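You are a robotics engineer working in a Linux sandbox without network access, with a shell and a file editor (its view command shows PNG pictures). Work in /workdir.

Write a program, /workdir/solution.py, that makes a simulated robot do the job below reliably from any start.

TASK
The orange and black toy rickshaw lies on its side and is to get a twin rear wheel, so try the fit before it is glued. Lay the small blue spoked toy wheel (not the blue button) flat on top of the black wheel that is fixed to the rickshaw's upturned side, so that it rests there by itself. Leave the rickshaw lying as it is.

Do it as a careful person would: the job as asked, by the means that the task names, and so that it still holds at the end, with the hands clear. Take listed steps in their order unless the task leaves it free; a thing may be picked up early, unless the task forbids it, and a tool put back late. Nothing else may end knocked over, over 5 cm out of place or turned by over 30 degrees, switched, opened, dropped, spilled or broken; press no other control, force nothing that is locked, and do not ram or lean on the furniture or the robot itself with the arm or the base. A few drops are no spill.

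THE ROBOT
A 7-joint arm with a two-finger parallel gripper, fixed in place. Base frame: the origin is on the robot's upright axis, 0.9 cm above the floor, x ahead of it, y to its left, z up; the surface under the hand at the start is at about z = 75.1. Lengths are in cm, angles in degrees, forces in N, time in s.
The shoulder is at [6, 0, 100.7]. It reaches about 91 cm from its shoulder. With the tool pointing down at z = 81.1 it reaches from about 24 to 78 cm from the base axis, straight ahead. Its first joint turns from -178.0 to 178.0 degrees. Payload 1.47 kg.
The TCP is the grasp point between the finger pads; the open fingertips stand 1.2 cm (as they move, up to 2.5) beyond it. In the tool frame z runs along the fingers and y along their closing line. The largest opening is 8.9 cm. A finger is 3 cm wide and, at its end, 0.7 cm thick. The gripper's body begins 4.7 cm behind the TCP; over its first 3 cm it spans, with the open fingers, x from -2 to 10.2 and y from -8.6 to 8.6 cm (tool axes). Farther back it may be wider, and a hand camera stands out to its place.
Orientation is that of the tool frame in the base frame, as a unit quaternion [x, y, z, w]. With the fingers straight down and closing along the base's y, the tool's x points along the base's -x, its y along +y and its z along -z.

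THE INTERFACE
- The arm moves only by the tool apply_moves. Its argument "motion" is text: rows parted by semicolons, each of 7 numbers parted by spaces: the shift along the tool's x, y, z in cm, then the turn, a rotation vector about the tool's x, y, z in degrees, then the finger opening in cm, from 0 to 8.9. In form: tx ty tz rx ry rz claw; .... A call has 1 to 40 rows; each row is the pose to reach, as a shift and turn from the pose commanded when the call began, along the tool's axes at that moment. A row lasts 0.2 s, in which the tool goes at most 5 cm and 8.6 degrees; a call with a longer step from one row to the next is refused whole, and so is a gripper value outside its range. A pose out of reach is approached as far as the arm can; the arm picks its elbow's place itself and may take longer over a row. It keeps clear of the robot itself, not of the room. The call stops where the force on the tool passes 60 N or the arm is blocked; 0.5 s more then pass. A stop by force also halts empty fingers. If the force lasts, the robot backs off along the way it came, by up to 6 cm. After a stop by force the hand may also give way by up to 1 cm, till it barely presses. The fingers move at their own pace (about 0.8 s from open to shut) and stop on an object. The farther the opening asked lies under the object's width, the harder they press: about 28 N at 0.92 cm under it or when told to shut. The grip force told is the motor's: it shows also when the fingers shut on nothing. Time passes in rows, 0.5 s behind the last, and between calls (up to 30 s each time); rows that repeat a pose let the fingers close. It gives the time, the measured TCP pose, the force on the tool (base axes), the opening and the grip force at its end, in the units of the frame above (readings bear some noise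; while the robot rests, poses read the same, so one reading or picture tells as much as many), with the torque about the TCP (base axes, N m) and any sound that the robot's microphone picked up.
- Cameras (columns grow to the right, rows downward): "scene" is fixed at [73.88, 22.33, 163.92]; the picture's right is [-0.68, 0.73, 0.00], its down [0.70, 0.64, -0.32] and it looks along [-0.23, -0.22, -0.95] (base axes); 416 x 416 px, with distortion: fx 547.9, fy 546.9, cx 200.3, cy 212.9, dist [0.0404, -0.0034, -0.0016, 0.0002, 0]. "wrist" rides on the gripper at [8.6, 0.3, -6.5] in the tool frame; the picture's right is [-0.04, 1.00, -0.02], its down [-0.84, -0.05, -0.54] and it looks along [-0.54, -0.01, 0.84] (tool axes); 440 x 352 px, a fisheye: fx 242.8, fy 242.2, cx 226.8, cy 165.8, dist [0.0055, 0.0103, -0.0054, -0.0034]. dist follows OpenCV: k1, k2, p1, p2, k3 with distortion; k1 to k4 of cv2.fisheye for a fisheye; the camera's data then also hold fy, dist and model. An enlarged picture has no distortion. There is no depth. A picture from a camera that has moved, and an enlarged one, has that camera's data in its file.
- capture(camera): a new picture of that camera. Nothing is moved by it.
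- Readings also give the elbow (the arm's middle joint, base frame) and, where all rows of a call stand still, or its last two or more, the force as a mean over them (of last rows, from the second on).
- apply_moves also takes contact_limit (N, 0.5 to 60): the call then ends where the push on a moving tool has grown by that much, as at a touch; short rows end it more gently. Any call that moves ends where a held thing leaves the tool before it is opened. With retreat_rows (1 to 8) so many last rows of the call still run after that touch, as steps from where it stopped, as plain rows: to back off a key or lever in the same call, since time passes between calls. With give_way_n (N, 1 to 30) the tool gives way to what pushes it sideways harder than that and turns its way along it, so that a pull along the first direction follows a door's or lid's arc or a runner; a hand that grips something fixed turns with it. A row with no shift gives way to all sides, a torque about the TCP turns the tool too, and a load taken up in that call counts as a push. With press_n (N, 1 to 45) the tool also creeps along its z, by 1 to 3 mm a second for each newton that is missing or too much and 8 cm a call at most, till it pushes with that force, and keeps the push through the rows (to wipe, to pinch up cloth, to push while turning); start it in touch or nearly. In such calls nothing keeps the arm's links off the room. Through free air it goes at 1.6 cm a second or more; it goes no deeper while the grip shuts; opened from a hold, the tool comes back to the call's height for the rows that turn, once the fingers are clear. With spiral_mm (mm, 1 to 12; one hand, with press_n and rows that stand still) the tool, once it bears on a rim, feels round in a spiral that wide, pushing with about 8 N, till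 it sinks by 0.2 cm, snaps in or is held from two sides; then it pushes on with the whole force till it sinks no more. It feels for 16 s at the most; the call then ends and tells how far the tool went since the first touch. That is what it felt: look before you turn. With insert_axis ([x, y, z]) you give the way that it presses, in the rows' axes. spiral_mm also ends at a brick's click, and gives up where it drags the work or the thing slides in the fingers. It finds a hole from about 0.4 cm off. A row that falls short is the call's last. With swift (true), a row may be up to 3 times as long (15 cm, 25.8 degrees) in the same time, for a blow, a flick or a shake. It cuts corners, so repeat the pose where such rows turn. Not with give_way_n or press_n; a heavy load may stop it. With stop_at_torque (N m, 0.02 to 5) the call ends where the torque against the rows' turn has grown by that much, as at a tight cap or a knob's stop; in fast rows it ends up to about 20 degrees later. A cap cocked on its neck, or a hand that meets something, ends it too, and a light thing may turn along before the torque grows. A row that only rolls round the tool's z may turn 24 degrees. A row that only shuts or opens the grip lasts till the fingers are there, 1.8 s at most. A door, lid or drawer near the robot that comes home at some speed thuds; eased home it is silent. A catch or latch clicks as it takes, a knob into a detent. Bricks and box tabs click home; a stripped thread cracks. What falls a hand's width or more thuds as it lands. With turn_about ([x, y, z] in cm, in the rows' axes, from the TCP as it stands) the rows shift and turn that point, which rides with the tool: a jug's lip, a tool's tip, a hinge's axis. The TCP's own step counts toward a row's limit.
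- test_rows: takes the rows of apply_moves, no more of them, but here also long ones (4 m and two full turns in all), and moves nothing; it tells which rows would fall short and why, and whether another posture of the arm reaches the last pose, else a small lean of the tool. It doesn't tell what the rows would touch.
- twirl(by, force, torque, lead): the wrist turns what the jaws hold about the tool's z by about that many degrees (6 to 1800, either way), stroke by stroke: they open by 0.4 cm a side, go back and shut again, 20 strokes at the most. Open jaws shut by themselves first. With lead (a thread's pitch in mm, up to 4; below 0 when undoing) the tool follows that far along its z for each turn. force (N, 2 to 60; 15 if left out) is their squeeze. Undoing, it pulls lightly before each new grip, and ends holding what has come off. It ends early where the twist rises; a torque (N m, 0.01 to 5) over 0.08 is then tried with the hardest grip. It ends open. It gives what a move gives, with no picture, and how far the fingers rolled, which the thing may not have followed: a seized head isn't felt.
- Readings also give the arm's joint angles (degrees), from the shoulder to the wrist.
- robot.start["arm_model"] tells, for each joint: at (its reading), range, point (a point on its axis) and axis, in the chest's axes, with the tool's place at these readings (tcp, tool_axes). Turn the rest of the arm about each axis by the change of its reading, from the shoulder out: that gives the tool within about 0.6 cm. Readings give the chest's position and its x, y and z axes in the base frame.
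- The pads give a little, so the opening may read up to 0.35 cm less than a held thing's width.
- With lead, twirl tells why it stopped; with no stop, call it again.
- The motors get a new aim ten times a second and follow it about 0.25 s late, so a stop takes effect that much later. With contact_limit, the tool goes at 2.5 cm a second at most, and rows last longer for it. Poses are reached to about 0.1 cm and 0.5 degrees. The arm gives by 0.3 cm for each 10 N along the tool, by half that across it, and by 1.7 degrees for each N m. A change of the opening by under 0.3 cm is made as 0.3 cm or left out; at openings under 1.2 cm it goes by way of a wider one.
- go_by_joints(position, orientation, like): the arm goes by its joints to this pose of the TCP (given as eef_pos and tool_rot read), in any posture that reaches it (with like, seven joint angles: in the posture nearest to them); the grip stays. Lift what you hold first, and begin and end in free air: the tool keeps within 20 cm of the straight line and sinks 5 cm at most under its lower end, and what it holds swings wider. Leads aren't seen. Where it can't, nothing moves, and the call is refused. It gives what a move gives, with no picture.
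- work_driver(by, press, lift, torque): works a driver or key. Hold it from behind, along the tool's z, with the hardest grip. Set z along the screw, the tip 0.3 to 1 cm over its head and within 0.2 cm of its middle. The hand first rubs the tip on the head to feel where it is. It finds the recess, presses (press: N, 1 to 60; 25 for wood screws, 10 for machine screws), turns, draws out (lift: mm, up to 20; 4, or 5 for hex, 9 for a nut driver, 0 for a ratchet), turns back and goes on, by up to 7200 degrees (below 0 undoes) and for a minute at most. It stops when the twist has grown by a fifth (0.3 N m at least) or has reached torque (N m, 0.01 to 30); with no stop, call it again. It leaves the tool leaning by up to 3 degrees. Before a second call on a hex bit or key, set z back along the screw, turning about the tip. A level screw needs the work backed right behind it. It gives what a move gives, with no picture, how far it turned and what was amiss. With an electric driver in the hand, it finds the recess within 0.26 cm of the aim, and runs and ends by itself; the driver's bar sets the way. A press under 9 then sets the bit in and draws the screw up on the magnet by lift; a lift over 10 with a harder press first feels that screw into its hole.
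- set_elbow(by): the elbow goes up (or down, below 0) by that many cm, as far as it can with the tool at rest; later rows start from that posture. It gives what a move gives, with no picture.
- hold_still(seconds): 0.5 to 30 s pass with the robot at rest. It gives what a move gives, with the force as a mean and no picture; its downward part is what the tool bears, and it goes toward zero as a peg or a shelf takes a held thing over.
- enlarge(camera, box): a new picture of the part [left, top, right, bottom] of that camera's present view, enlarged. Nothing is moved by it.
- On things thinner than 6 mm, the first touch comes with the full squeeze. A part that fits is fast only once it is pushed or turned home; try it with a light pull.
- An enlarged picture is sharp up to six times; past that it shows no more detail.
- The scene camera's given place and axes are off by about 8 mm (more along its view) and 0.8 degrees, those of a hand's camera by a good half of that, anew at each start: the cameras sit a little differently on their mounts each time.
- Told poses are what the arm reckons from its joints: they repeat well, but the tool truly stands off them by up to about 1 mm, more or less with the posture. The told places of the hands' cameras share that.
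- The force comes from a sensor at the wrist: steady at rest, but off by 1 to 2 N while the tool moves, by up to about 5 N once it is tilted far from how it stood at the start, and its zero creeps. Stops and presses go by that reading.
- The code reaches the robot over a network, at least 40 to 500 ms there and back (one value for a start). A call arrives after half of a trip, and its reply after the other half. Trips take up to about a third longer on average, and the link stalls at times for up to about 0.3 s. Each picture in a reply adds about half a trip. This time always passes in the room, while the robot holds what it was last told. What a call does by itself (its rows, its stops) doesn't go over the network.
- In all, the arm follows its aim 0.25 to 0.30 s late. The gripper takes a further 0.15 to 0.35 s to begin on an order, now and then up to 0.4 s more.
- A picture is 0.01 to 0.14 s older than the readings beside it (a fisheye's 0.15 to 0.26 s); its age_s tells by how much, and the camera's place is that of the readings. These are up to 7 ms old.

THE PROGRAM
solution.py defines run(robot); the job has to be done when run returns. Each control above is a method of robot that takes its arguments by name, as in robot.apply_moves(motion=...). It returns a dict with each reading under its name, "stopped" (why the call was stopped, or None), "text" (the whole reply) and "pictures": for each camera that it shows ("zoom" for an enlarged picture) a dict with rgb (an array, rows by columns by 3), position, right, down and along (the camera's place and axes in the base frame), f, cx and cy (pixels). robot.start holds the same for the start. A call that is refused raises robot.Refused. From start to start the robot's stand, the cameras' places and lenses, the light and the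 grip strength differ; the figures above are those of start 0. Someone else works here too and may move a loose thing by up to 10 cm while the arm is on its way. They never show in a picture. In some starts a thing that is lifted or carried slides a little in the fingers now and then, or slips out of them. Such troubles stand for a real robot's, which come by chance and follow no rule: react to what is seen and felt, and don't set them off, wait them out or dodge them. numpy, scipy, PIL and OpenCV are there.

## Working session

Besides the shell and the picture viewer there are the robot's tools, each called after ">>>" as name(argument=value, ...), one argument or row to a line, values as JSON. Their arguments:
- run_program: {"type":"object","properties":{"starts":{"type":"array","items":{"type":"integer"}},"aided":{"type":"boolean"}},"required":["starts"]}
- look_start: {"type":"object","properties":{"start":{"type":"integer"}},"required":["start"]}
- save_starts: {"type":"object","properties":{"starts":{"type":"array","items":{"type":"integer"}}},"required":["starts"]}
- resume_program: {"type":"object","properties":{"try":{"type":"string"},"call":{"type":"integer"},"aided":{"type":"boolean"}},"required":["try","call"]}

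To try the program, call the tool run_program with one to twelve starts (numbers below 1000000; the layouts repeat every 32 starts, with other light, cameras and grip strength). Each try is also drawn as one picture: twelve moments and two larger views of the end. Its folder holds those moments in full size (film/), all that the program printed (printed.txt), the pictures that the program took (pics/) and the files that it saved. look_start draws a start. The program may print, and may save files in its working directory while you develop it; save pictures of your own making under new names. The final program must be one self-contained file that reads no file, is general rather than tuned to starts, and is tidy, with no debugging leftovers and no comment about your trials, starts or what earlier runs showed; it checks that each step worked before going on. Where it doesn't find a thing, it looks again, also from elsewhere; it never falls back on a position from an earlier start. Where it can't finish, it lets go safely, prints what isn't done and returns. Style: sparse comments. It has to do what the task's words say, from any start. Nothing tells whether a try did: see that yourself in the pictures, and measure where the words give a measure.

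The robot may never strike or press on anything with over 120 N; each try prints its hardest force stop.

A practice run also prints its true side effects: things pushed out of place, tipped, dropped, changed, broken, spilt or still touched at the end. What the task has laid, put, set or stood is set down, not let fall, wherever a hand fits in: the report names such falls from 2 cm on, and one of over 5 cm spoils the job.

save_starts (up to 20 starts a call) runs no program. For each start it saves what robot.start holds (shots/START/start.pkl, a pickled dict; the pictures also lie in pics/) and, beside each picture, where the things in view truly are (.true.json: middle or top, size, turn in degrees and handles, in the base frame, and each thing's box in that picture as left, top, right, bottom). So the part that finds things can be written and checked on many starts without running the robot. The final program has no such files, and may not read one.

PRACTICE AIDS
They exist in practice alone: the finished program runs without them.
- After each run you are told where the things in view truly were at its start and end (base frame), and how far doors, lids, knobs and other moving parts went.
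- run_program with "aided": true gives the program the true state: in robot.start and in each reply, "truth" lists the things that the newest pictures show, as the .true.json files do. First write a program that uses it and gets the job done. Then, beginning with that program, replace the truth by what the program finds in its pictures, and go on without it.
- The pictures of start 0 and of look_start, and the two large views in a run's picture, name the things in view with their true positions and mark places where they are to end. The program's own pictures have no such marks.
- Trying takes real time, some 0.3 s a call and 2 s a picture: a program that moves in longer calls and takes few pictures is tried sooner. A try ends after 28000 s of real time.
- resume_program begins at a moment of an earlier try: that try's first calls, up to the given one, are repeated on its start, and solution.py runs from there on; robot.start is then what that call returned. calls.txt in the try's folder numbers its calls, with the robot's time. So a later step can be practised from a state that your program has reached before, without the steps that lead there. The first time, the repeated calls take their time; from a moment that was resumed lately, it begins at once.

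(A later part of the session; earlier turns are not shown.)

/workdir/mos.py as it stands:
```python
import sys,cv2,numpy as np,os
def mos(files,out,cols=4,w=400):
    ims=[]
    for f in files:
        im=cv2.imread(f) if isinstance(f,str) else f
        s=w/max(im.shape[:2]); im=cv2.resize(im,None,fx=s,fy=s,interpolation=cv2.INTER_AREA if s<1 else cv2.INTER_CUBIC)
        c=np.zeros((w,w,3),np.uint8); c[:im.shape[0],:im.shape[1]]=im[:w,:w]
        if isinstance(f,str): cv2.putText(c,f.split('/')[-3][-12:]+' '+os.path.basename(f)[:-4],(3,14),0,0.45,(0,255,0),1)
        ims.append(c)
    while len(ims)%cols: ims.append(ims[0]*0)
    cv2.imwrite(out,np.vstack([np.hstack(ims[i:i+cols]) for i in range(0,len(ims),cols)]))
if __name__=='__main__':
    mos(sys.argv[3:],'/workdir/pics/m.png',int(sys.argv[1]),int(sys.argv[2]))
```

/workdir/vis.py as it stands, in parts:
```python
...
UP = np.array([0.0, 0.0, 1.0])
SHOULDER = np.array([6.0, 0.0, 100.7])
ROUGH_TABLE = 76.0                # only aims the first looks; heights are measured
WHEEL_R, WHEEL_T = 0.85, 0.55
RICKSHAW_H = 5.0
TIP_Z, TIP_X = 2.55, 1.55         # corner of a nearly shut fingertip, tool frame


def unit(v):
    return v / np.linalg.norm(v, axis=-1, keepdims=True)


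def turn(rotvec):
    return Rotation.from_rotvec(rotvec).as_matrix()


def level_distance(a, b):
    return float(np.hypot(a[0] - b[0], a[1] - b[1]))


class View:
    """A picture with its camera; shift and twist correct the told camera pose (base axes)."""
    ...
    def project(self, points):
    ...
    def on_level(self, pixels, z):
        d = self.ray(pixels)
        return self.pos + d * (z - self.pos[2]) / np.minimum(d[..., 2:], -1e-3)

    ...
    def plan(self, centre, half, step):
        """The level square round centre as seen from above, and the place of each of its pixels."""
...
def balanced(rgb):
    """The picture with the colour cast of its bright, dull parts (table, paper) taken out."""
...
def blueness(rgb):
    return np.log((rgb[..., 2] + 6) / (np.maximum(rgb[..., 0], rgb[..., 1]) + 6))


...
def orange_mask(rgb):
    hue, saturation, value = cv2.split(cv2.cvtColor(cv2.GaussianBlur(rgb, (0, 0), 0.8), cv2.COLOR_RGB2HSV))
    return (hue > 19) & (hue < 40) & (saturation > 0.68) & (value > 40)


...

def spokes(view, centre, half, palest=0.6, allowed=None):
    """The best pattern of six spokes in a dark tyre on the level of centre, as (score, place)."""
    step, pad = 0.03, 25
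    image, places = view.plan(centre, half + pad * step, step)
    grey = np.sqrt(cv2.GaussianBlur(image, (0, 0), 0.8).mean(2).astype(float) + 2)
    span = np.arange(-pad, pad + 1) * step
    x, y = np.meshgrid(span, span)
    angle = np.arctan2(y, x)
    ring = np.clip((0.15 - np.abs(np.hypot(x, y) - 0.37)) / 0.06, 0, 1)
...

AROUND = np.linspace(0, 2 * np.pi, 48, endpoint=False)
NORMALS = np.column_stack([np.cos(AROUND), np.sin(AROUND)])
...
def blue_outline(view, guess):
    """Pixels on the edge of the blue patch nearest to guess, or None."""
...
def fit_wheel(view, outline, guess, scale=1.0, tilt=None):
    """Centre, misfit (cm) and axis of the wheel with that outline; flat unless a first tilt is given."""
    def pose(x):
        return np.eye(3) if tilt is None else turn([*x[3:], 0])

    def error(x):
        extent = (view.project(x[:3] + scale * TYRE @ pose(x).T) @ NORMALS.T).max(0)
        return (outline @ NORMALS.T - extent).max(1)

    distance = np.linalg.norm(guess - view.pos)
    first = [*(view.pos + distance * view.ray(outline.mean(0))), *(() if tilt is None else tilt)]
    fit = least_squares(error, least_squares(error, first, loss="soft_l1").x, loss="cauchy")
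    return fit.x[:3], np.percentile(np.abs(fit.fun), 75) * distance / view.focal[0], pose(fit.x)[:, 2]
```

```bash
cd /workdir; sed -i 's/np.percentile(np.abs(fit.fun), 75)/np.percentile(np.abs(fit.fun), 60)/' vis.py; cat > act.py <<'E'


def crossing(origins, directions):
    """The point nearest to all the rays, and how far the worst one misses it."""
    across = np.array([np.eye(3) - np.outer(d, d) for d in directions])
    point = np.linalg.solve(across.sum(0), np.einsum("nij,nj->i", across, origins))
    return point, np.linalg.norm(np.einsum("nij,nj->ni", across, point - np.array(origins)), axis=1).max()


def bearing(place):
    return np.degrees(np.arctan2(place[1] - SHOULDER[1], place[0] - SHOULDER[0]))


def attitude(heading, lean):
    """Fingers down, the camera on the side of heading, the fingertips swung that way by lean."""
    return Rotation.from_euler("ZYX", [heading, -lean, 180], degrees=True).as_matrix()


def seat(lean):
    """Where the wheel's centre belongs in the tool frame while it and the fingertips stand on one level."""
    a = np.radians(lean)
    inset = np.clip(0.15 / max(np.tan(a), 1e-3), 0.55, TIP_X)
    return np.array([-TIP_X, 0, TIP_Z]) + attitude(0, lean).T @ [inset, 0, WHEEL_T / 2]


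class Setback(Exception):
    """A step did not work; the job can be taken up again."""


class Stuck(Exception):
    """The job can't be finished."""


class Arm:
    def __init__(self, robot):
        self.robot = robot
        self.grip = min(robot.start["gripper_width"], 8.9)
        self.mount = np.zeros(6)   # shift and twist of the wrist camera off its told pose, tool frame
        self.note(robot.start)
        self.lens = View(robot.start["pictures"]["wrist"])
        self.eye = self.rot.T @ (self.lens.pos - self.pos)
        self.eye_axes = self.rot.T @ self.lens.axes

    def note(self, reply):
        self.pos = np.array(reply["eef_pos"], float)
        self.rot = Rotation.from_quat(reply["tool_rot"]).as_matrix()
        self.width = reply["gripper_width"]
        self.push = reply["ft_force"][2]
        return reply["stopped"]

    def rows(self, position, rotation=None, stride=3.5, rest=1):
        shift = self.rot.T @ (position - self.pos)
        twist = np.zeros(3) if rotation is None else Rotation.from_matrix(self.rot.T @ rotation).as_rotvec(degrees=True)
        count = int(np.clip(np.ceil(max(np.linalg.norm(shift) / stride, np.linalg.norm(twist) / 8)), 1, 37))
        shares = [*((np.arange(count) + 0.5) / count), *[1] * (1 + rest)]
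        return "; ".join(" ".join(f"{v:.3f}" for v in (*(s * shift), *(s * twist), self.grip)) for s in shares)

    def reaches(self, position, rotation):
        return "fall short" not in self.robot.test_rows(motion=self.rows(position, rotation, rest=0))["text"]

    def move(self, position, rotation=None, stride=3.5):
        """Tells whether the tool got there."""
        stopped = self.note(self.robot.apply_moves(motion=self.rows(position, rotation, stride)))
        return not stopped and np.linalg.norm(self.pos - position) < 1.0

    def rise_to(self, z, stride=2.0):
        if self.pos[2] < z - 0.3:
            self.move(np.array([*self.pos[:2], z]), stride=stride)

    def swing(self, position, rotation):
        """Go by the joints, into the posture with the elbow up and the wrist unwound."""
        self.note(self.robot.go_by_joints(position=position.tolist(),
                                          orientation=Rotation.from_matrix(rotation).as_quat().tolist(),
                                          like=[float(bearing(position)), 0, 0, 120, 0, 30, 0]))

    def feel_down(self, depth, limit, stride):
        """Sink until something is touched; tells whether it was."""
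        motion = self.rows(self.pos - depth * UP, stride=stride)
        return bool(self.note(self.robot.apply_moves(motion=motion, contact_limit=limit)))

    def set_grip(self, opening):
        self.grip = opening
        self.note(self.robot.apply_moves(motion=self.rows(self.pos, rest=2)))

    def corrected(self, picture):
        return View(picture, self.rot @ self.mount[:3], self.rot @ self.mount[3:])

    def views(self):
        wrist, scene = (self.robot.capture(camera=name)["pictures"][name] for name in ("wrist", "scene"))
        return self.corrected(wrist), View(scene)

    def close_up(self, place, half):
        """An enlarged wrist picture of what lies within half cm of place."""
        lens = self.lens
        lens.pos, lens.axes = self.pos + self.rot @ self.eye, self.rot @ self.eye_axes
        reach = int(np.clip(half * lens.focal[0] / np.linalg.norm(place - lens.pos), 37, 110))
        u, v = np.clip(lens.project(place), reach, lens.size - reach).astype(int).tolist()
        reply = self.robot.enlarge(camera="wrist", box=[u - reach, v - reach, u + reach, v + reach])
        return self.corrected(reply["pictures"]["zoom"])


class Job:
    def __init__(self, robot):
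        self.arm = Arm(robot)
        self.table = ROUGH_TABLE
        self.scale = 1.0           # the blue wheel's size against WHEEL_R
        self.sink = 0.0            # heights by the camera less heights by touch
        self.calibrated = False
        self.blue = None           # centre of the blue wheel, where last seen lying
        self.black = None          # middle of the black wheel's upper face
        self.held = None           # centre of the gripped wheel, tool frame
        self.lean = 0.0
        wrist, scene = (View(robot.start["pictures"][name]) for name in ("wrist", "scene"))
        hints = self.hints(orange_bodies, (wrist, scene), 0.3) or self.hints(blue_spots, (wrist, scene), 0.3)
        self.ahead = bearing(hints[0] if hints else scene.on_level(scene.middle, self.table))

    def hints(self, finder, views, least):
        found = sorted((hint for view in views for hint in finder(view, self.table)), key=lambda hint: -hint[0])
        return [place for score, place in found if score > least and 15 < level_distance(place, SHOULDER) < 93]

    def survey(self, swing=0):
        heading = self.ahead + swing
        self.arm.rise_to(self.table + 14)
        position = SHOULDER + 50 * attitude(heading, 0)[:, 0]
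        self.arm.swing(np.array([*position[:2], self.table + 26]), attitude(heading, 38))

    def search(self, finder, inspect, name):
        """Inspect the likeliest places, as seen from here and then from other standpoints."""
        tried = []
        for least in (0.3, 0.08):
            for swing in (None, 0, 35, -35):
                if swing is not None:
                    self.survey(swing)
                for _ in range(3):
                    fresh = [place for place in self.hints(finder, self.arm.views(), least)
                             if sum(level_distance(place, old) < 4 for old in tried) < 2]
                    if not fresh:
                        break
                    tried.append(fresh[0])
                    if inspect(fresh[0]):
                        return
        raise Stuck(f"{name} was not found")

    def look_down_on(self, place, height, side=0.0):
        """Bring the wrist camera that high over a place."""
        arm = self.arm
        lean = np.interp(level_distance(place, SHOULDER), [25, 45, 75, 90], [12, 20, 28, 45])
        rotation = attitude(bearing(place), lean)
        position = place + height * UP + side * rotation[:, 1] - rotation @ arm.eye
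        arm.rise_to(min(position[2], self.table + 11))
        arm.move(position, rotation)

    def sight_black(self, guess, stations, half):
        """Cross the rays to the black wheel's spokes from several camera places."""
        origins, directions = [], []
        guess = guess - SPOKE_DEPTH * UP
        for go in stations:
            go()
            view = self.arm.close_up(guess, half + 0.9)
            score, place = spokes(view, guess, half)
            #DBG print('  spokes %.2f' % score, place)
            if score > 0.55:
                origins.append(view.pos)
                directions.append(unit(place - view.pos))
        if len(origins) < 2 or np.linalg.norm(directions[0] - directions[-1]) < 0.15:
            return None
        point, miss = crossing(origins, directions)
        #DBG print('  black', point + SPOKE_DEPTH * UP, 'miss %.3f' % miss)
        if miss < 0.15 and abs(point[2] - self.table - RICKSHAW_H) < 2.5:
            return point + SPOKE_DEPTH * UP
        return None

    def inspect_rickshaw(self, place):
        place = np.array([*place[:2], self.table + RICKSHAW_H])
        self.look_down_on(place, 22)
        view = self.arm.close_up(place, 7.5)
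        rows, columns = np.nonzero(ndimage.binary_opening(orange_mask(balanced(view.rgb)), iterations=3))
        if len(rows) < 500:
            return False
        roof = view.on_level([np.median(columns), np.median(rows)], place[2])
        score, guess = spokes(view, roof, 7.5, allowed=lambda at: np.linalg.norm(at - roof, axis=-1) < 7.5)
        #DBG print('  rickshaw', roof, 'spokes %.2f' % score, guess)
        if score < 0.5:
            return False
        stations = [lambda side=side: self.look_down_on(guess, 20, side) for side in (-4, 4)]
        self.black = self.sight_black(guess, stations, 1.6)
        return self.black is not None

    def find_black(self):
        self.search(orange_bodies, self.inspect_rickshaw, "the rickshaw's black wheel")
        self.ahead = bearing(self.black)

    def see_blue(self, guess, half=2.2):
        """The centre of the blue wheel if it lies flat near guess, else None; and the picture."""
        view = self.arm.close_up(guess, half)
        outline = blue_outline(view, guess)
        if outline is None:
            #DBG print('  no blue outline')
            return None, view
        centre, misfit, _ = fit_wheel(view, outline, guess, self.scale)
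        #DBG print('  blue', centre, 'tool', self.arm.rot.T @ (centre - self.arm.pos), 'misfit %.3f' % misfit, 'axis', fit_wheel(view, outline, guess, self.scale, (0, 0))[2])
        nearness = np.linalg.norm(centre - view.pos) / np.linalg.norm(guess - view.pos)
        return (centre if misfit < 0.06 and 0.7 < nearness < 1.3 else None), view

    def inspect_blue(self, place):
        self.look_down_on(place, 21)
        centre, view = self.see_blue(place, 4.5)
        if centre is None:
            return False
        score, _ = spokes(view, centre + 0.2 * UP, 0.3, palest=2.0)
        #DBG print('  blue spokes %.2f' % score)
        self.blue = centre if score > 0.4 else None
        return self.blue is not None

    def find_blue(self):
        if self.blue is None or not self.inspect_blue(self.blue):
            self.search(blue_spots, self.inspect_blue, "the blue spoked wheel")

    def calibrate(self):
        """Find the wrist camera's true mounting and the wheel's size by viewing it from several sides."""
        arm = self.arm
        sights = []
        for heading, lean, height in ((65, self.lean, 7), (-65, self.lean, 7), (0, 22, 13), (0, self.lean, 7)):
            arm.move(self.blue + height * UP, attitude(bearing(self.blue) + heading, lean))
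            centre, view = self.see_blue(self.blue, 2.6)
            if centre is None:
                raise Setback("the blue wheel is no longer where it was seen")
            sights.append((arm.rot, view.pos, centre - view.pos))

        def error(x):
            misses = [pos + rot @ x[:3] + x[6] * turn(rot @ x[3:6]) @ line - x[7:] for rot, pos, line in sights]
            return np.concatenate([np.ravel(misses) / 0.06, x[:3] / 0.4, x[3:6] / 0.008, [(x[6] - 1) / 0.06]])

        fit = least_squares(error, [0, 0, 0, 0, 0, 0, 1, *self.blue])
        #DBG print('  mount', fit.x[:3], np.degrees(fit.x[3:6]), 'scale %.3f' % fit.x[6], fit.x[7:], 'worst %.3f' % (0.06 * np.abs(fit.fun[:-7]).max()))
        if np.abs(fit.fun).max() > 4:
            raise Setback("the views of the blue wheel disagree")
        arm.mount, self.scale, self.blue = fit.x[:6], fit.x[6], fit.x[7:]
        self.table = self.blue[2] - WHEEL_T / 2
        self.calibrated = True

    def least_lean(self, place):
        """The wheel stays level only if it is gripped with the lean that the far place needs."""
        first = np.clip(2 * (level_distance(place, SHOULDER) - 71), 0, 40)
        for lean in np.arange(first, 50, 2.0):
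            if self.in_reach(place, lean, 1.2):
                return lean
        raise Stuck("the place is out of reach")

    def in_reach(self, place, lean, spare):
        rotation = attitude(bearing(place), lean)
        beyond = spare * attitude(bearing(place), 0)[:, 0] + 3 * UP
        return self.arm.reaches(place + beyond - rotation @ seat(lean), rotation)

    def refresh_blue(self):
        self.blue, _ = self.see_blue(self.blue)
        if self.blue is None:
            raise Setback("the blue wheel is no longer where it was seen")

    def pick(self):
        arm = self.arm
        rotation = attitude(bearing(self.blue), self.lean)
        arm.grip = OPEN
        arm.move(self.blue + 2.5 * UP - rotation @ seat(self.lean), rotation, stride=2.0)
        self.refresh_blue()
        for _ in range(3):
            arm.move(self.blue + 1.0 * UP - arm.rot @ seat(self.lean), stride=0.8)
            touched = arm.feel_down(1.9, 2.0, 0.1)
            self.refresh_blue()
            off = self.blue - arm.pos - arm.rot @ seat(self.lean)
            #DBG print('  touch', touched, 'off', off)
            if touched and np.hypot(*off[:2]) < 0.22 and abs(off[2]) < 0.7:
                break
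            arm.move(arm.pos + UP, stride=0.5)
        else:
            raise Setback("the fingers did not come down beside the wheel")
        self.sink = off[2]
        arm.move(arm.pos + 0.13 * UP)
        arm.set_grip(SHUT)
        if abs(arm.width - 2 * WHEEL_R * self.scale) > 0.3:
            arm.set_grip(OPEN)
            raise Setback("the fingers did not take the wheel")
        self.held = arm.rot.T @ (self.blue - arm.pos)
        arm.move(arm.pos + 2.5 * UP, stride=0.6)
        self.see_held()

    def feel_held(self):
        if self.arm.width < 2 * WHEEL_R * self.scale - 0.35:
            self.held = self.blue = None
            raise Setback("the wheel has left the fingers")

    def see_held(self):
        """Measure how the wheel sits in the fingers; gives its centre in the base frame."""
        arm = self.arm
        self.feel_held()
        centre, _ = self.see_blue(arm.pos + arm.rot @ self.held)
        if centre is None:
            raise Setback("the wheel does not sit flat in the fingers")
        self.held = arm.rot.T @ (centre - arm.pos)
        return centre

    def carry(self, place, stride=2.0):
        rotation = attitude(bearing(self.black), self.lean)
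        self.arm.move(place - rotation @ self.held, rotation, stride)
        self.feel_held()

    def approach(self):
        """Carry the wheel up to the rickshaw and measure the black wheel anew, with the hand as it will lay."""
        out, left = attitude(bearing(self.black), 0).T[:2]
        over = self.black + 2.2 * UP
        if level_distance(self.blue, over) > 18:
            self.carry(over + 15 * unit((self.blue - over) * [1, 1, 0]))
        else:
            self.carry(np.array([*self.blue[:2], over[2]]), 1.0)
        eye = attitude(0, self.lean) @ (self.arm.eye - self.held)
        back = eye[0] - (eye[2] + 2.2) * np.tan(np.radians(max(14 - self.lean, 0)))
        stations = [lambda side=side: self.carry(over - max(back, 3.5) * out + side * left) for side in (-3.5, 0, 3.5)]
        self.black = self.sight_black(self.black, stations, 1.4)
        if self.black is None:
            raise Setback("the black wheel is no longer where it was seen")

    def lay(self):
        arm = self.arm
        goal = self.black + WHEEL_T / 2 * UP
        self.carry(goal + 1.5 * UP, 1.5)
        for _ in range(3):
            off = goal - self.see_held()
            for _ in range(4):
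                arm.move(arm.pos + off + 0.5 * UP, stride=0.4)
                off = goal - self.see_held()
                if np.hypot(*off[:2]) < 0.08 and off[2] < -0.25:
                    break
            free = arm.push
            touched = arm.feel_down(0.3 - off[2], 1.0, 0.04)
            off = goal - self.see_held()
            #DBG print('  laid', touched, 'off', off, 'push', arm.push - free)
            if touched and np.hypot(*off[:2]) < 0.2 and abs(off[2]) < 0.3:
                break
            arm.move(arm.pos + 0.8 * UP, stride=0.3)
        else:
            raise Setback("the wheel did not come to bear on the black wheel")
        # Unload first: a pressed rickshaw rocks up against the fingers and is dragged as they open.
        arm.move(arm.pos + 0.12 * UP)
        #DBG print('  unloaded', arm.push - free)
        arm.set_grip(2.6)
        self.held, self.blue = None, goal
        arm.move(arm.pos + 3 * UP, stride=0.6)

    def check(self):
        arm = self.arm
        goal = self.black + WHEEL_T / 2 * UP
        arm.move(arm.pos + 2 * UP - 5 * attitude(bearing(goal), 0)[:, 0], stride=1.5)
        self.refresh_blue()
        #DBG print('  result', self.blue - goal)
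        if level_distance(self.blue, goal) > 0.35 or abs(self.blue[2] - goal[2]) > 0.4:
            raise Setback("the blue wheel does not lie squarely on the black one")

    def put_back(self):
        """Set a wheel that is still held down where it was taken from."""
        arm = self.arm
        if self.held is None:
            return
        rotation = attitude(bearing(self.blue), self.lean)
        position = self.blue - rotation @ self.held
        if level_distance(arm.pos, position) > 2:
            arm.rise_to(self.table + 10, 0.8)
            arm.move(np.array([*position[:2], arm.pos[2]]), rotation, 2.0)
        arm.move(position + 1.5 * UP, rotation, 1.0)
        arm.feel_down(2.2, 2.0, 0.1)
        arm.set_grip(OPEN)
        self.held = None
        arm.move(arm.pos + 3 * UP, stride=1.0)

    def do(self):
        self.survey()
        for _ in range(8):
            try:
                if self.black is None:
                    self.find_black()
                self.lean = self.least_lean(self.black)
                #DBG print('  lean', self.lean)
                self.find_blue()
                if not self.calibrated:
                    self.calibrate()
                self.pick()
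                self.approach()
                self.lay()
                self.check()
                return
            except Setback as setback:
                print(f"Trying again: {setback}.")
                self.put_back()
        raise Stuck("too many tries failed")


def run(robot):
    job = Job(robot)
    try:
        job.do()
        print("Done: the blue wheel rests on the rickshaw's black wheel.")
    except (Stuck, robot.Refused) as reason:
        print(f"Not done: the blue wheel is not laid on the black wheel ({reason}).")
    try:
        job.put_back()
        job.arm.rise_to(job.table + 18)
    except robot.Refused as reason:
        print(f"The hand could not be taken clear ({reason}).")
E
cat > dev.py <<'E'


_run = run
class _Spy:
    def __init__(self, robot):
        self._r = robot; self.start = robot.start; self.Refused = robot.Refused; self.last = None
    def __getattr__(self, name):
        def call(**k):
            r = getattr(self._r, name)(**k)
            if 'eef_pos' in r and name != 'capture':
                self.pos = np.array(r['eef_pos'])
                print(name[:5], r['clock'], r['eef_pos'], 'F', r['ft_force'], 'w', r['gripper_width'], r['gripper_force'], str(r['stopped'] or '')[:70], [l for l in r['text'].split('\n') if 'sound' in l or 'heard' in l] or '')
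            if name == 'enlarge' and 'truth' in r:
                print('  T', [(t['name'][4:6], t['centre'], t['tilt']) for t in r['truth'] if t['name'] in ('toy wheel', 'toy rickshaw')][:3])
            return r
        return call
def run(robot):
    import builtins, io
    np.set_printoptions(precision=2, suppress=True, linewidth=200)
    f = open('log.txt', 'w')
    def pr(*a):
        builtins.print(*a, file=f, flush=True)
        if str(a[0])[0].isupper() or str(a[0]).startswith('  result'): builtins.print(*a)
    _run.__globals__['print'] = pr
    _run(_Spy(robot))
E
cat > build.sh <<'E'
cd /workdir
if [ "$1" = final ]; then cat vis.py act.py | grep -v '#DBG' > solution.py
else cat vis.py act.py dev.py | sed 's/#DBG //' > solution.py; fi
python3 -m py_compile solution.py
E
python3 - <<'E'
s=open('vis.py').read()
s=s.replace("RICKSHAW_H = 5.0\n","SPOKE_DEPTH = 0.1                 # the spokes lie this far under the wheel's face\nRICKSHAW_H = 5.0\n").replace("tool frame\n\n\ndef unit","tool frame\nOPEN, SHUT = 3.0, 1.2\n\n\ndef unit")
open('vis.py','w').write(s)
E
sh build.sh
```

```text
(no output)
```

>>> run_program(
  starts=[0],
  aided=true,
)

```text
start 0: the program ran to its end; ended at 41 s after 52 calls; force stops 0; side effects: none; picture: runs/008_start0/film.png
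truly, at the start (base frame, cm): toy wheel middle [51.8, 8.9, 75.4], turned -84.0 degrees; toy wheel middle [82.0, 10.0, 79.9], turned -74.0 degrees; sponge middle [52.6, 41.5, 76.8]; wooden plaque middle [65.6, 43.1, 75.7], turned -101.0 degrees
truly, at the end (base frame, cm): toy wheel middle [51.8, 8.9, 75.4], turned -84.0 degrees; toy wheel middle [82.0, 10.0, 79.9], turned -74.0 degrees; glue gun middle [70.6, -17.7, 77.3], turned 14.0 degrees; glue gun trigger middle [69.2, -19.5, 77.2], slid to -0.0 (shut 0.0, open 1.4); rear axle middle [67.1, -39.3, 76.3], turned to 0.0 degrees (shut 0.0, open 360.0); glue gun stand middle [77.1, -18.9, 78.1], turned to 0.0 degrees (shut 0.0, open 80.0); toy truck middle [68.3, -42.7, 77.6], turned -72.0 degrees; yellow paint jar middle [76.2, -13.1, 77.0], turned -144.0 degrees; glue gun cord middle [66.7, -45.8, 75.8]; red paint jar middle [76.6, -9.9, 77.0], turned -112.0 degrees; front axle middle [69.3, -45.8, 76.3], turned to 0.0 degrees (shut 0.0, open 360.0); clay saucer middle [79.4, -20.7, 75.8], turned -84.0 degrees; blue paint jar middle [79.3, -12.2, 77.0], turned -154.0 degrees; orange paint jar middle [79.9, -9.0, 77.0], turned -119.0 degrees; green paint jar middle [82.3, -11.1, 77.0], turned -146.0 degrees; toy wheel middle [75.3, 0.7, 75.4], turned -84.0 degrees
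truly, parts that move: glue gun trigger slides from 0 (shut) to 14 (open) mm: -0 at the start, -0 to -0 on the way, -0 at the end; glue gun stand turns from 0 (shut) to 80 (open) degrees: 0 at the start, 0 to 0 on the way, 0 at the end; rear axle turns from 0 (shut) to 360 (open) degrees: 0 at the start, 0 to 0 on the way, 0 at the end; front axle turns from 0 (shut) to 360 (open) degrees: 0 at the start, 0 to 0 on the way, 0 at the end; steel box lid turns from 0 (shut) to 105 (open) degrees: -0 at the start, -0 to -0 on the way, -0 at the end
Not done: the blue wheel is not laid on the black wheel (the blue spoked wheel was not found).
```

```bash
cd /workdir; d=$(ls -d runs/* | tail -1); ls $d; cut -c1-150 $(find $d -name log.txt) | grep -v '^appl'
```

```text
calls.txt
film
film.png
log.txt
pics
printed.txt
solution.py
go_by 3.3 [55.28, 8.67, 101.99] F [0.4, 1.5, -0.5] w 8.89 0.1  
  T [('wh', [51.8, 8.9, 75.4], 0), ('wh', [82.0, 10.0, 79.9], 2), ('ri', [85.1, 12.7, 77.6], 90)]
  rickshaw [82.76 14.22 81.  ] spokes 0.90 [81.88 10.16 81.  ]
  T [('wh', [51.8, 8.9, 75.4], 0), ('wh', [82.0, 10.0, 79.9], 2), ('ri', [85.1, 12.7, 77.6], 90)]
  spokes 0.91 [81.81 10.25 80.9 ]
  T [('wh', [51.8, 8.9, 75.4], 0), ('wh', [82.0, 10.0, 79.9], 2), ('ri', [85.1, 12.7, 77.6], 90)]
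  spokes 0.92 [81.94  9.75 80.9 ]
  black [81.87  9.99 79.6 ] miss 0.027
  lean 15.05254516427405
  T [('wh', [51.8, 8.9, 75.4], 0), ('wh', [82.0, 10.0, 79.9], 2), ('wh', [75.3, 0.7, 75.4], 0)]
  blue [51.55  8.79 75.36] tool [ 1.1  -0.1  14.12] misfit 0.002 axis [-0.04  0.02  1.  ]
  blue spokes 0.35
  T [('wh', [51.8, 8.9, 75.4], 0), ('wh', [82.0, 10.0, 79.9], 2), ('wh', [75.3, 0.7, 75.4], 0)]
  blue [51.51  8.79 75.36] tool [ 0.97 -0.16 13.97] misfit 0.002 axis [-0.09  0.26  0.96]
  blue spokes 0.39
go_by 18.6 [55.55, 6.52, 101.97] F [0.3, 1.5, -0.7] w 8.89 0.1  
go_by 21.3 [42.9, 33.7, 101.99] F [0.1, 1.6, -0.1] w 8.89 0.0  
go_by 24.1 [50.43, -22.99, 102.02] F [0.5, 1.1, -1.2] w 8.89 0.0  
  T [('wh', [51.8, 8.9, 75.4], 0), ('wh', [82.0, 10.0, 79.9], 2)]
  blue [ 89.16 -10.46  83.89] tool [ 0.76 -0.2   4.39] misfit 0.009 axis [ 0.22  0.06 -0.97]
  T [('wh', [51.8, 8.9, 75.4], 0), ('wh', [82.0, 10.0, 79.9], 2)]
  blue [ 89.55 -10.31  83.87] tool [0.41 0.23 3.92] misfit 0.007 axis [-0.17 -0.01  0.99]
go_by 35.7 [55.52, 6.5, 101.97] F [0.5, 1.4, -0.7] w 8.89 0.1  
go_by 38.4 [42.9, 33.72, 101.99] F [0.0, 1.4, -0.1] w 8.89 0.1  
go_by 40.5 [50.28, -23.26, 101.96] F [1.0, 1.2, -1.0] w 8.89 0.0  
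Not done: the blue wheel is not laid on the black wheel (the blue spoked wheel was not found).
```

```bash
cd /workdir; d=$(ls -d runs/* | tail -1); python3 mos.py 4 330 $(ls $d/pics/*wrist.png | sed -n 2p) $(ls $d/pics/*zoom.png | sed -n '1p;4p;7p')
```

```text
(no output)
```

View /workdir/pics/m.png

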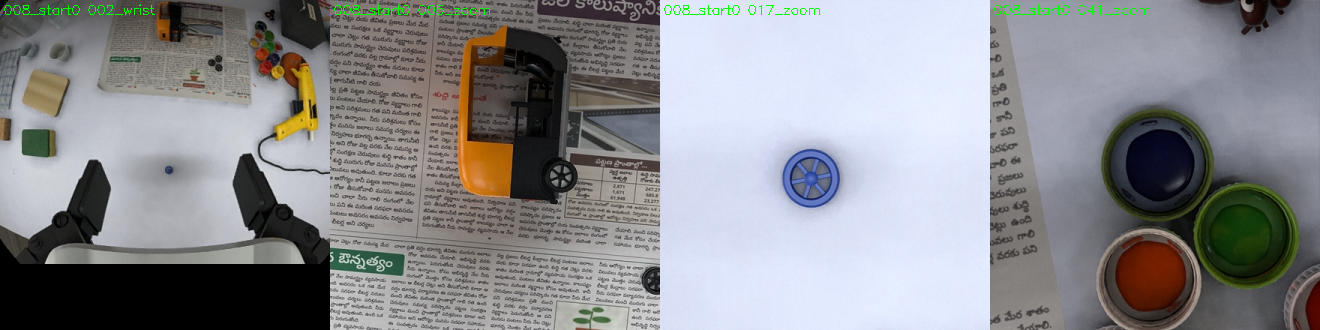

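```bash
cd /workdir; python3 - <<'E'
s=open('vis.py').read()
a=s.index('def spokes');b=s.index('AROUND =')
s=s[:a]+'''def spokes(view, centre, half, blue=False):
    """The best six-spoked wheel, black or blue, within half cm of centre and on its level: (score, place)."""
    step, pad = 0.03, 25
    image, places = view.plan(centre, half + pad * step, step)
    places = places[pad:-pad, pad:-pad]
    image = cv2.GaussianBlur(image, (0, 0), 0.8).astype(float)
    tone = 5 * blueness(image) if blue else np.sqrt(image.mean(2) + 2)
    span = np.arange(-pad, pad + 1) * step
    x, y = np.meshgrid(span, span)
    radius, angle = np.hypot(x, y), np.arctan2(y, x)
    ring = np.clip((0.15 - np.abs(radius - 0.37)) / 0.06, 0, 1)
    waves = []
    for sector in np.arange(6) * np.pi / 3:
        weight = ring * np.maximum(np.cos(angle - sector) - 0.7, 0)
        weight /= weight.sum()
        kernel = weight * np.exp(6j * angle)
        mean, square, wave = (signal.fftconvolve(a, k, "valid")
                              for a, k in ((tone, weight), (tone ** 2, weight), (tone, kernel)))
        waves.append((wave - mean * kernel.sum()) * np.sqrt(2 / (np.abs(square - mean ** 2) + 0.01)))
    whole = np.mean(waves, 0)
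    strength = np.abs(whole)
    weakest = np.real(np.array(waves) * np.conj(whole)).min(0) / (strength + 1e-9)
    score = (strength + weakest) / 2 * (np.linalg.norm(places - centre, axis=-1) < half)
    if not blue:
        tyre = np.abs(radius - 0.68) < 0.07
        shade = signal.fftconvolve(image.mean(2), tyre / tyre.sum(), "valid") / (np.percentile(view.rgb, 85) + 1)
        score *= np.clip((0.6 - shade) / 0.15, 0, 1)
    best = np.unravel_index(score.argmax(), score.shape)
    weight = np.maximum(strength - 0.7 * strength[best], 0) + 1e-9
    weight *= np.linalg.norm(places - places[best], axis=-1) < 0.15
    return score[best], np.tensordot(weight, places, 2) / weight.sum()


'''+s[b:]
open('vis.py','w').write(s)
s=open('act.py').read()
s=s.replace(", allowed=lambda at: np.linalg.norm(at - roof, axis=-1) < 7.5","").replace("palest=2.0","blue=True").replace("attitude(heading, 38)","attitude(heading, 48)")
open('act.py','w').write(s)
E
sh build.sh
```

```text
(no output)
```

>>> run_program(
  starts=[0],
  aided=true,
)

```text
start 0: the program ran to its end; ended at 332 s after 296 calls; force stops 0; side effects: none; picture: runs/009_start0/film.png
truly, at the start (base frame, cm): toy wheel middle [51.8, 8.9, 75.4], turned -84.0 degrees; toy wheel middle [82.0, 10.0, 79.9], turned -74.0 degrees; sponge middle [52.6, 41.5, 76.8]; wooden plaque middle [65.6, 43.1, 75.7], turned -101.0 degrees
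truly, at the end (base frame, cm): toy wheel middle [87.3, -3.7, 76.0], turned -64.0 degrees; toy wheel middle [81.3, 9.5, 79.9], turned -79.0 degrees; yellow paint jar middle [76.2, -13.1, 77.0], turned -144.0 degrees; glue gun stand middle [77.1, -18.9, 78.1], turned to 0.0 degrees (shut 0.0, open 80.0); red paint jar middle [76.6, -9.9, 77.0], turned -112.0 degrees; blue paint jar middle [79.3, -12.2, 77.0], turned -154.0 degrees; orange paint jar middle [79.9, -9.0, 77.0], turned -119.0 degrees; glue gun trigger middle [69.2, -19.5, 77.2], slid to -0.0 (shut 0.0, open 1.4); green paint jar middle [82.3, -11.1, 77.0], turned -146.0 degrees; glue gun middle [70.6, -17.7, 77.3], turned 14.0 degrees; clay saucer middle [79.4, -20.7, 75.8], turned -84.0 degrees; yellow paint jar cap middle [83.8, -8.0, 75.8], turned -85.0 degrees; red paint jar cap middle [84.5, -14.7, 75.8], turned -84.0 degrees; orange paint jar cap middle [86.5, -9.5, 75.8], turned -84.0 degrees; toy wheel middle [75.4, 0.8, 75.4], turned -84.0 degrees; green paint jar cap middle [87.3, -12.5, 75.8], turned -84.0 degrees
truly, parts that move: glue gun trigger slides from 0 (shut) to 14 (open) mm: -0 at the start, -0 to -0 on the way, -0 at the end; glue gun stand turns from 0 (shut) to 80 (open) degrees: 0 at the start, 0 to 0 on the way, 0 at the end; rear axle turns from 0 (shut) to 360 (open) degrees: 0 at the start, 0 to 0 on the way, 0 at the end; front axle turns from 0 (shut) to 360 (open) degrees: 0 at the start, 0 to 0 on the way, 0 at the end; steel box lid turns from 0 (shut) to 105 (open) degrees: -0 at the start, -0 to -0 on the way, -0 at the end
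Trying again: the wheel did not come to bear on the black wheel.
Trying again: the wheel did not come to bear on the black wheel.
Trying again: the wheel has left the fingers.
Trying again: the wheel did not come to bear on the black wheel.
Trying again: the wheel did not come to bear on the black wheel.
Trying again: the wheel has left the fingers.
Not done: the blue wheel is not laid on the black wheel (the blue spoked wheel was not found).
```

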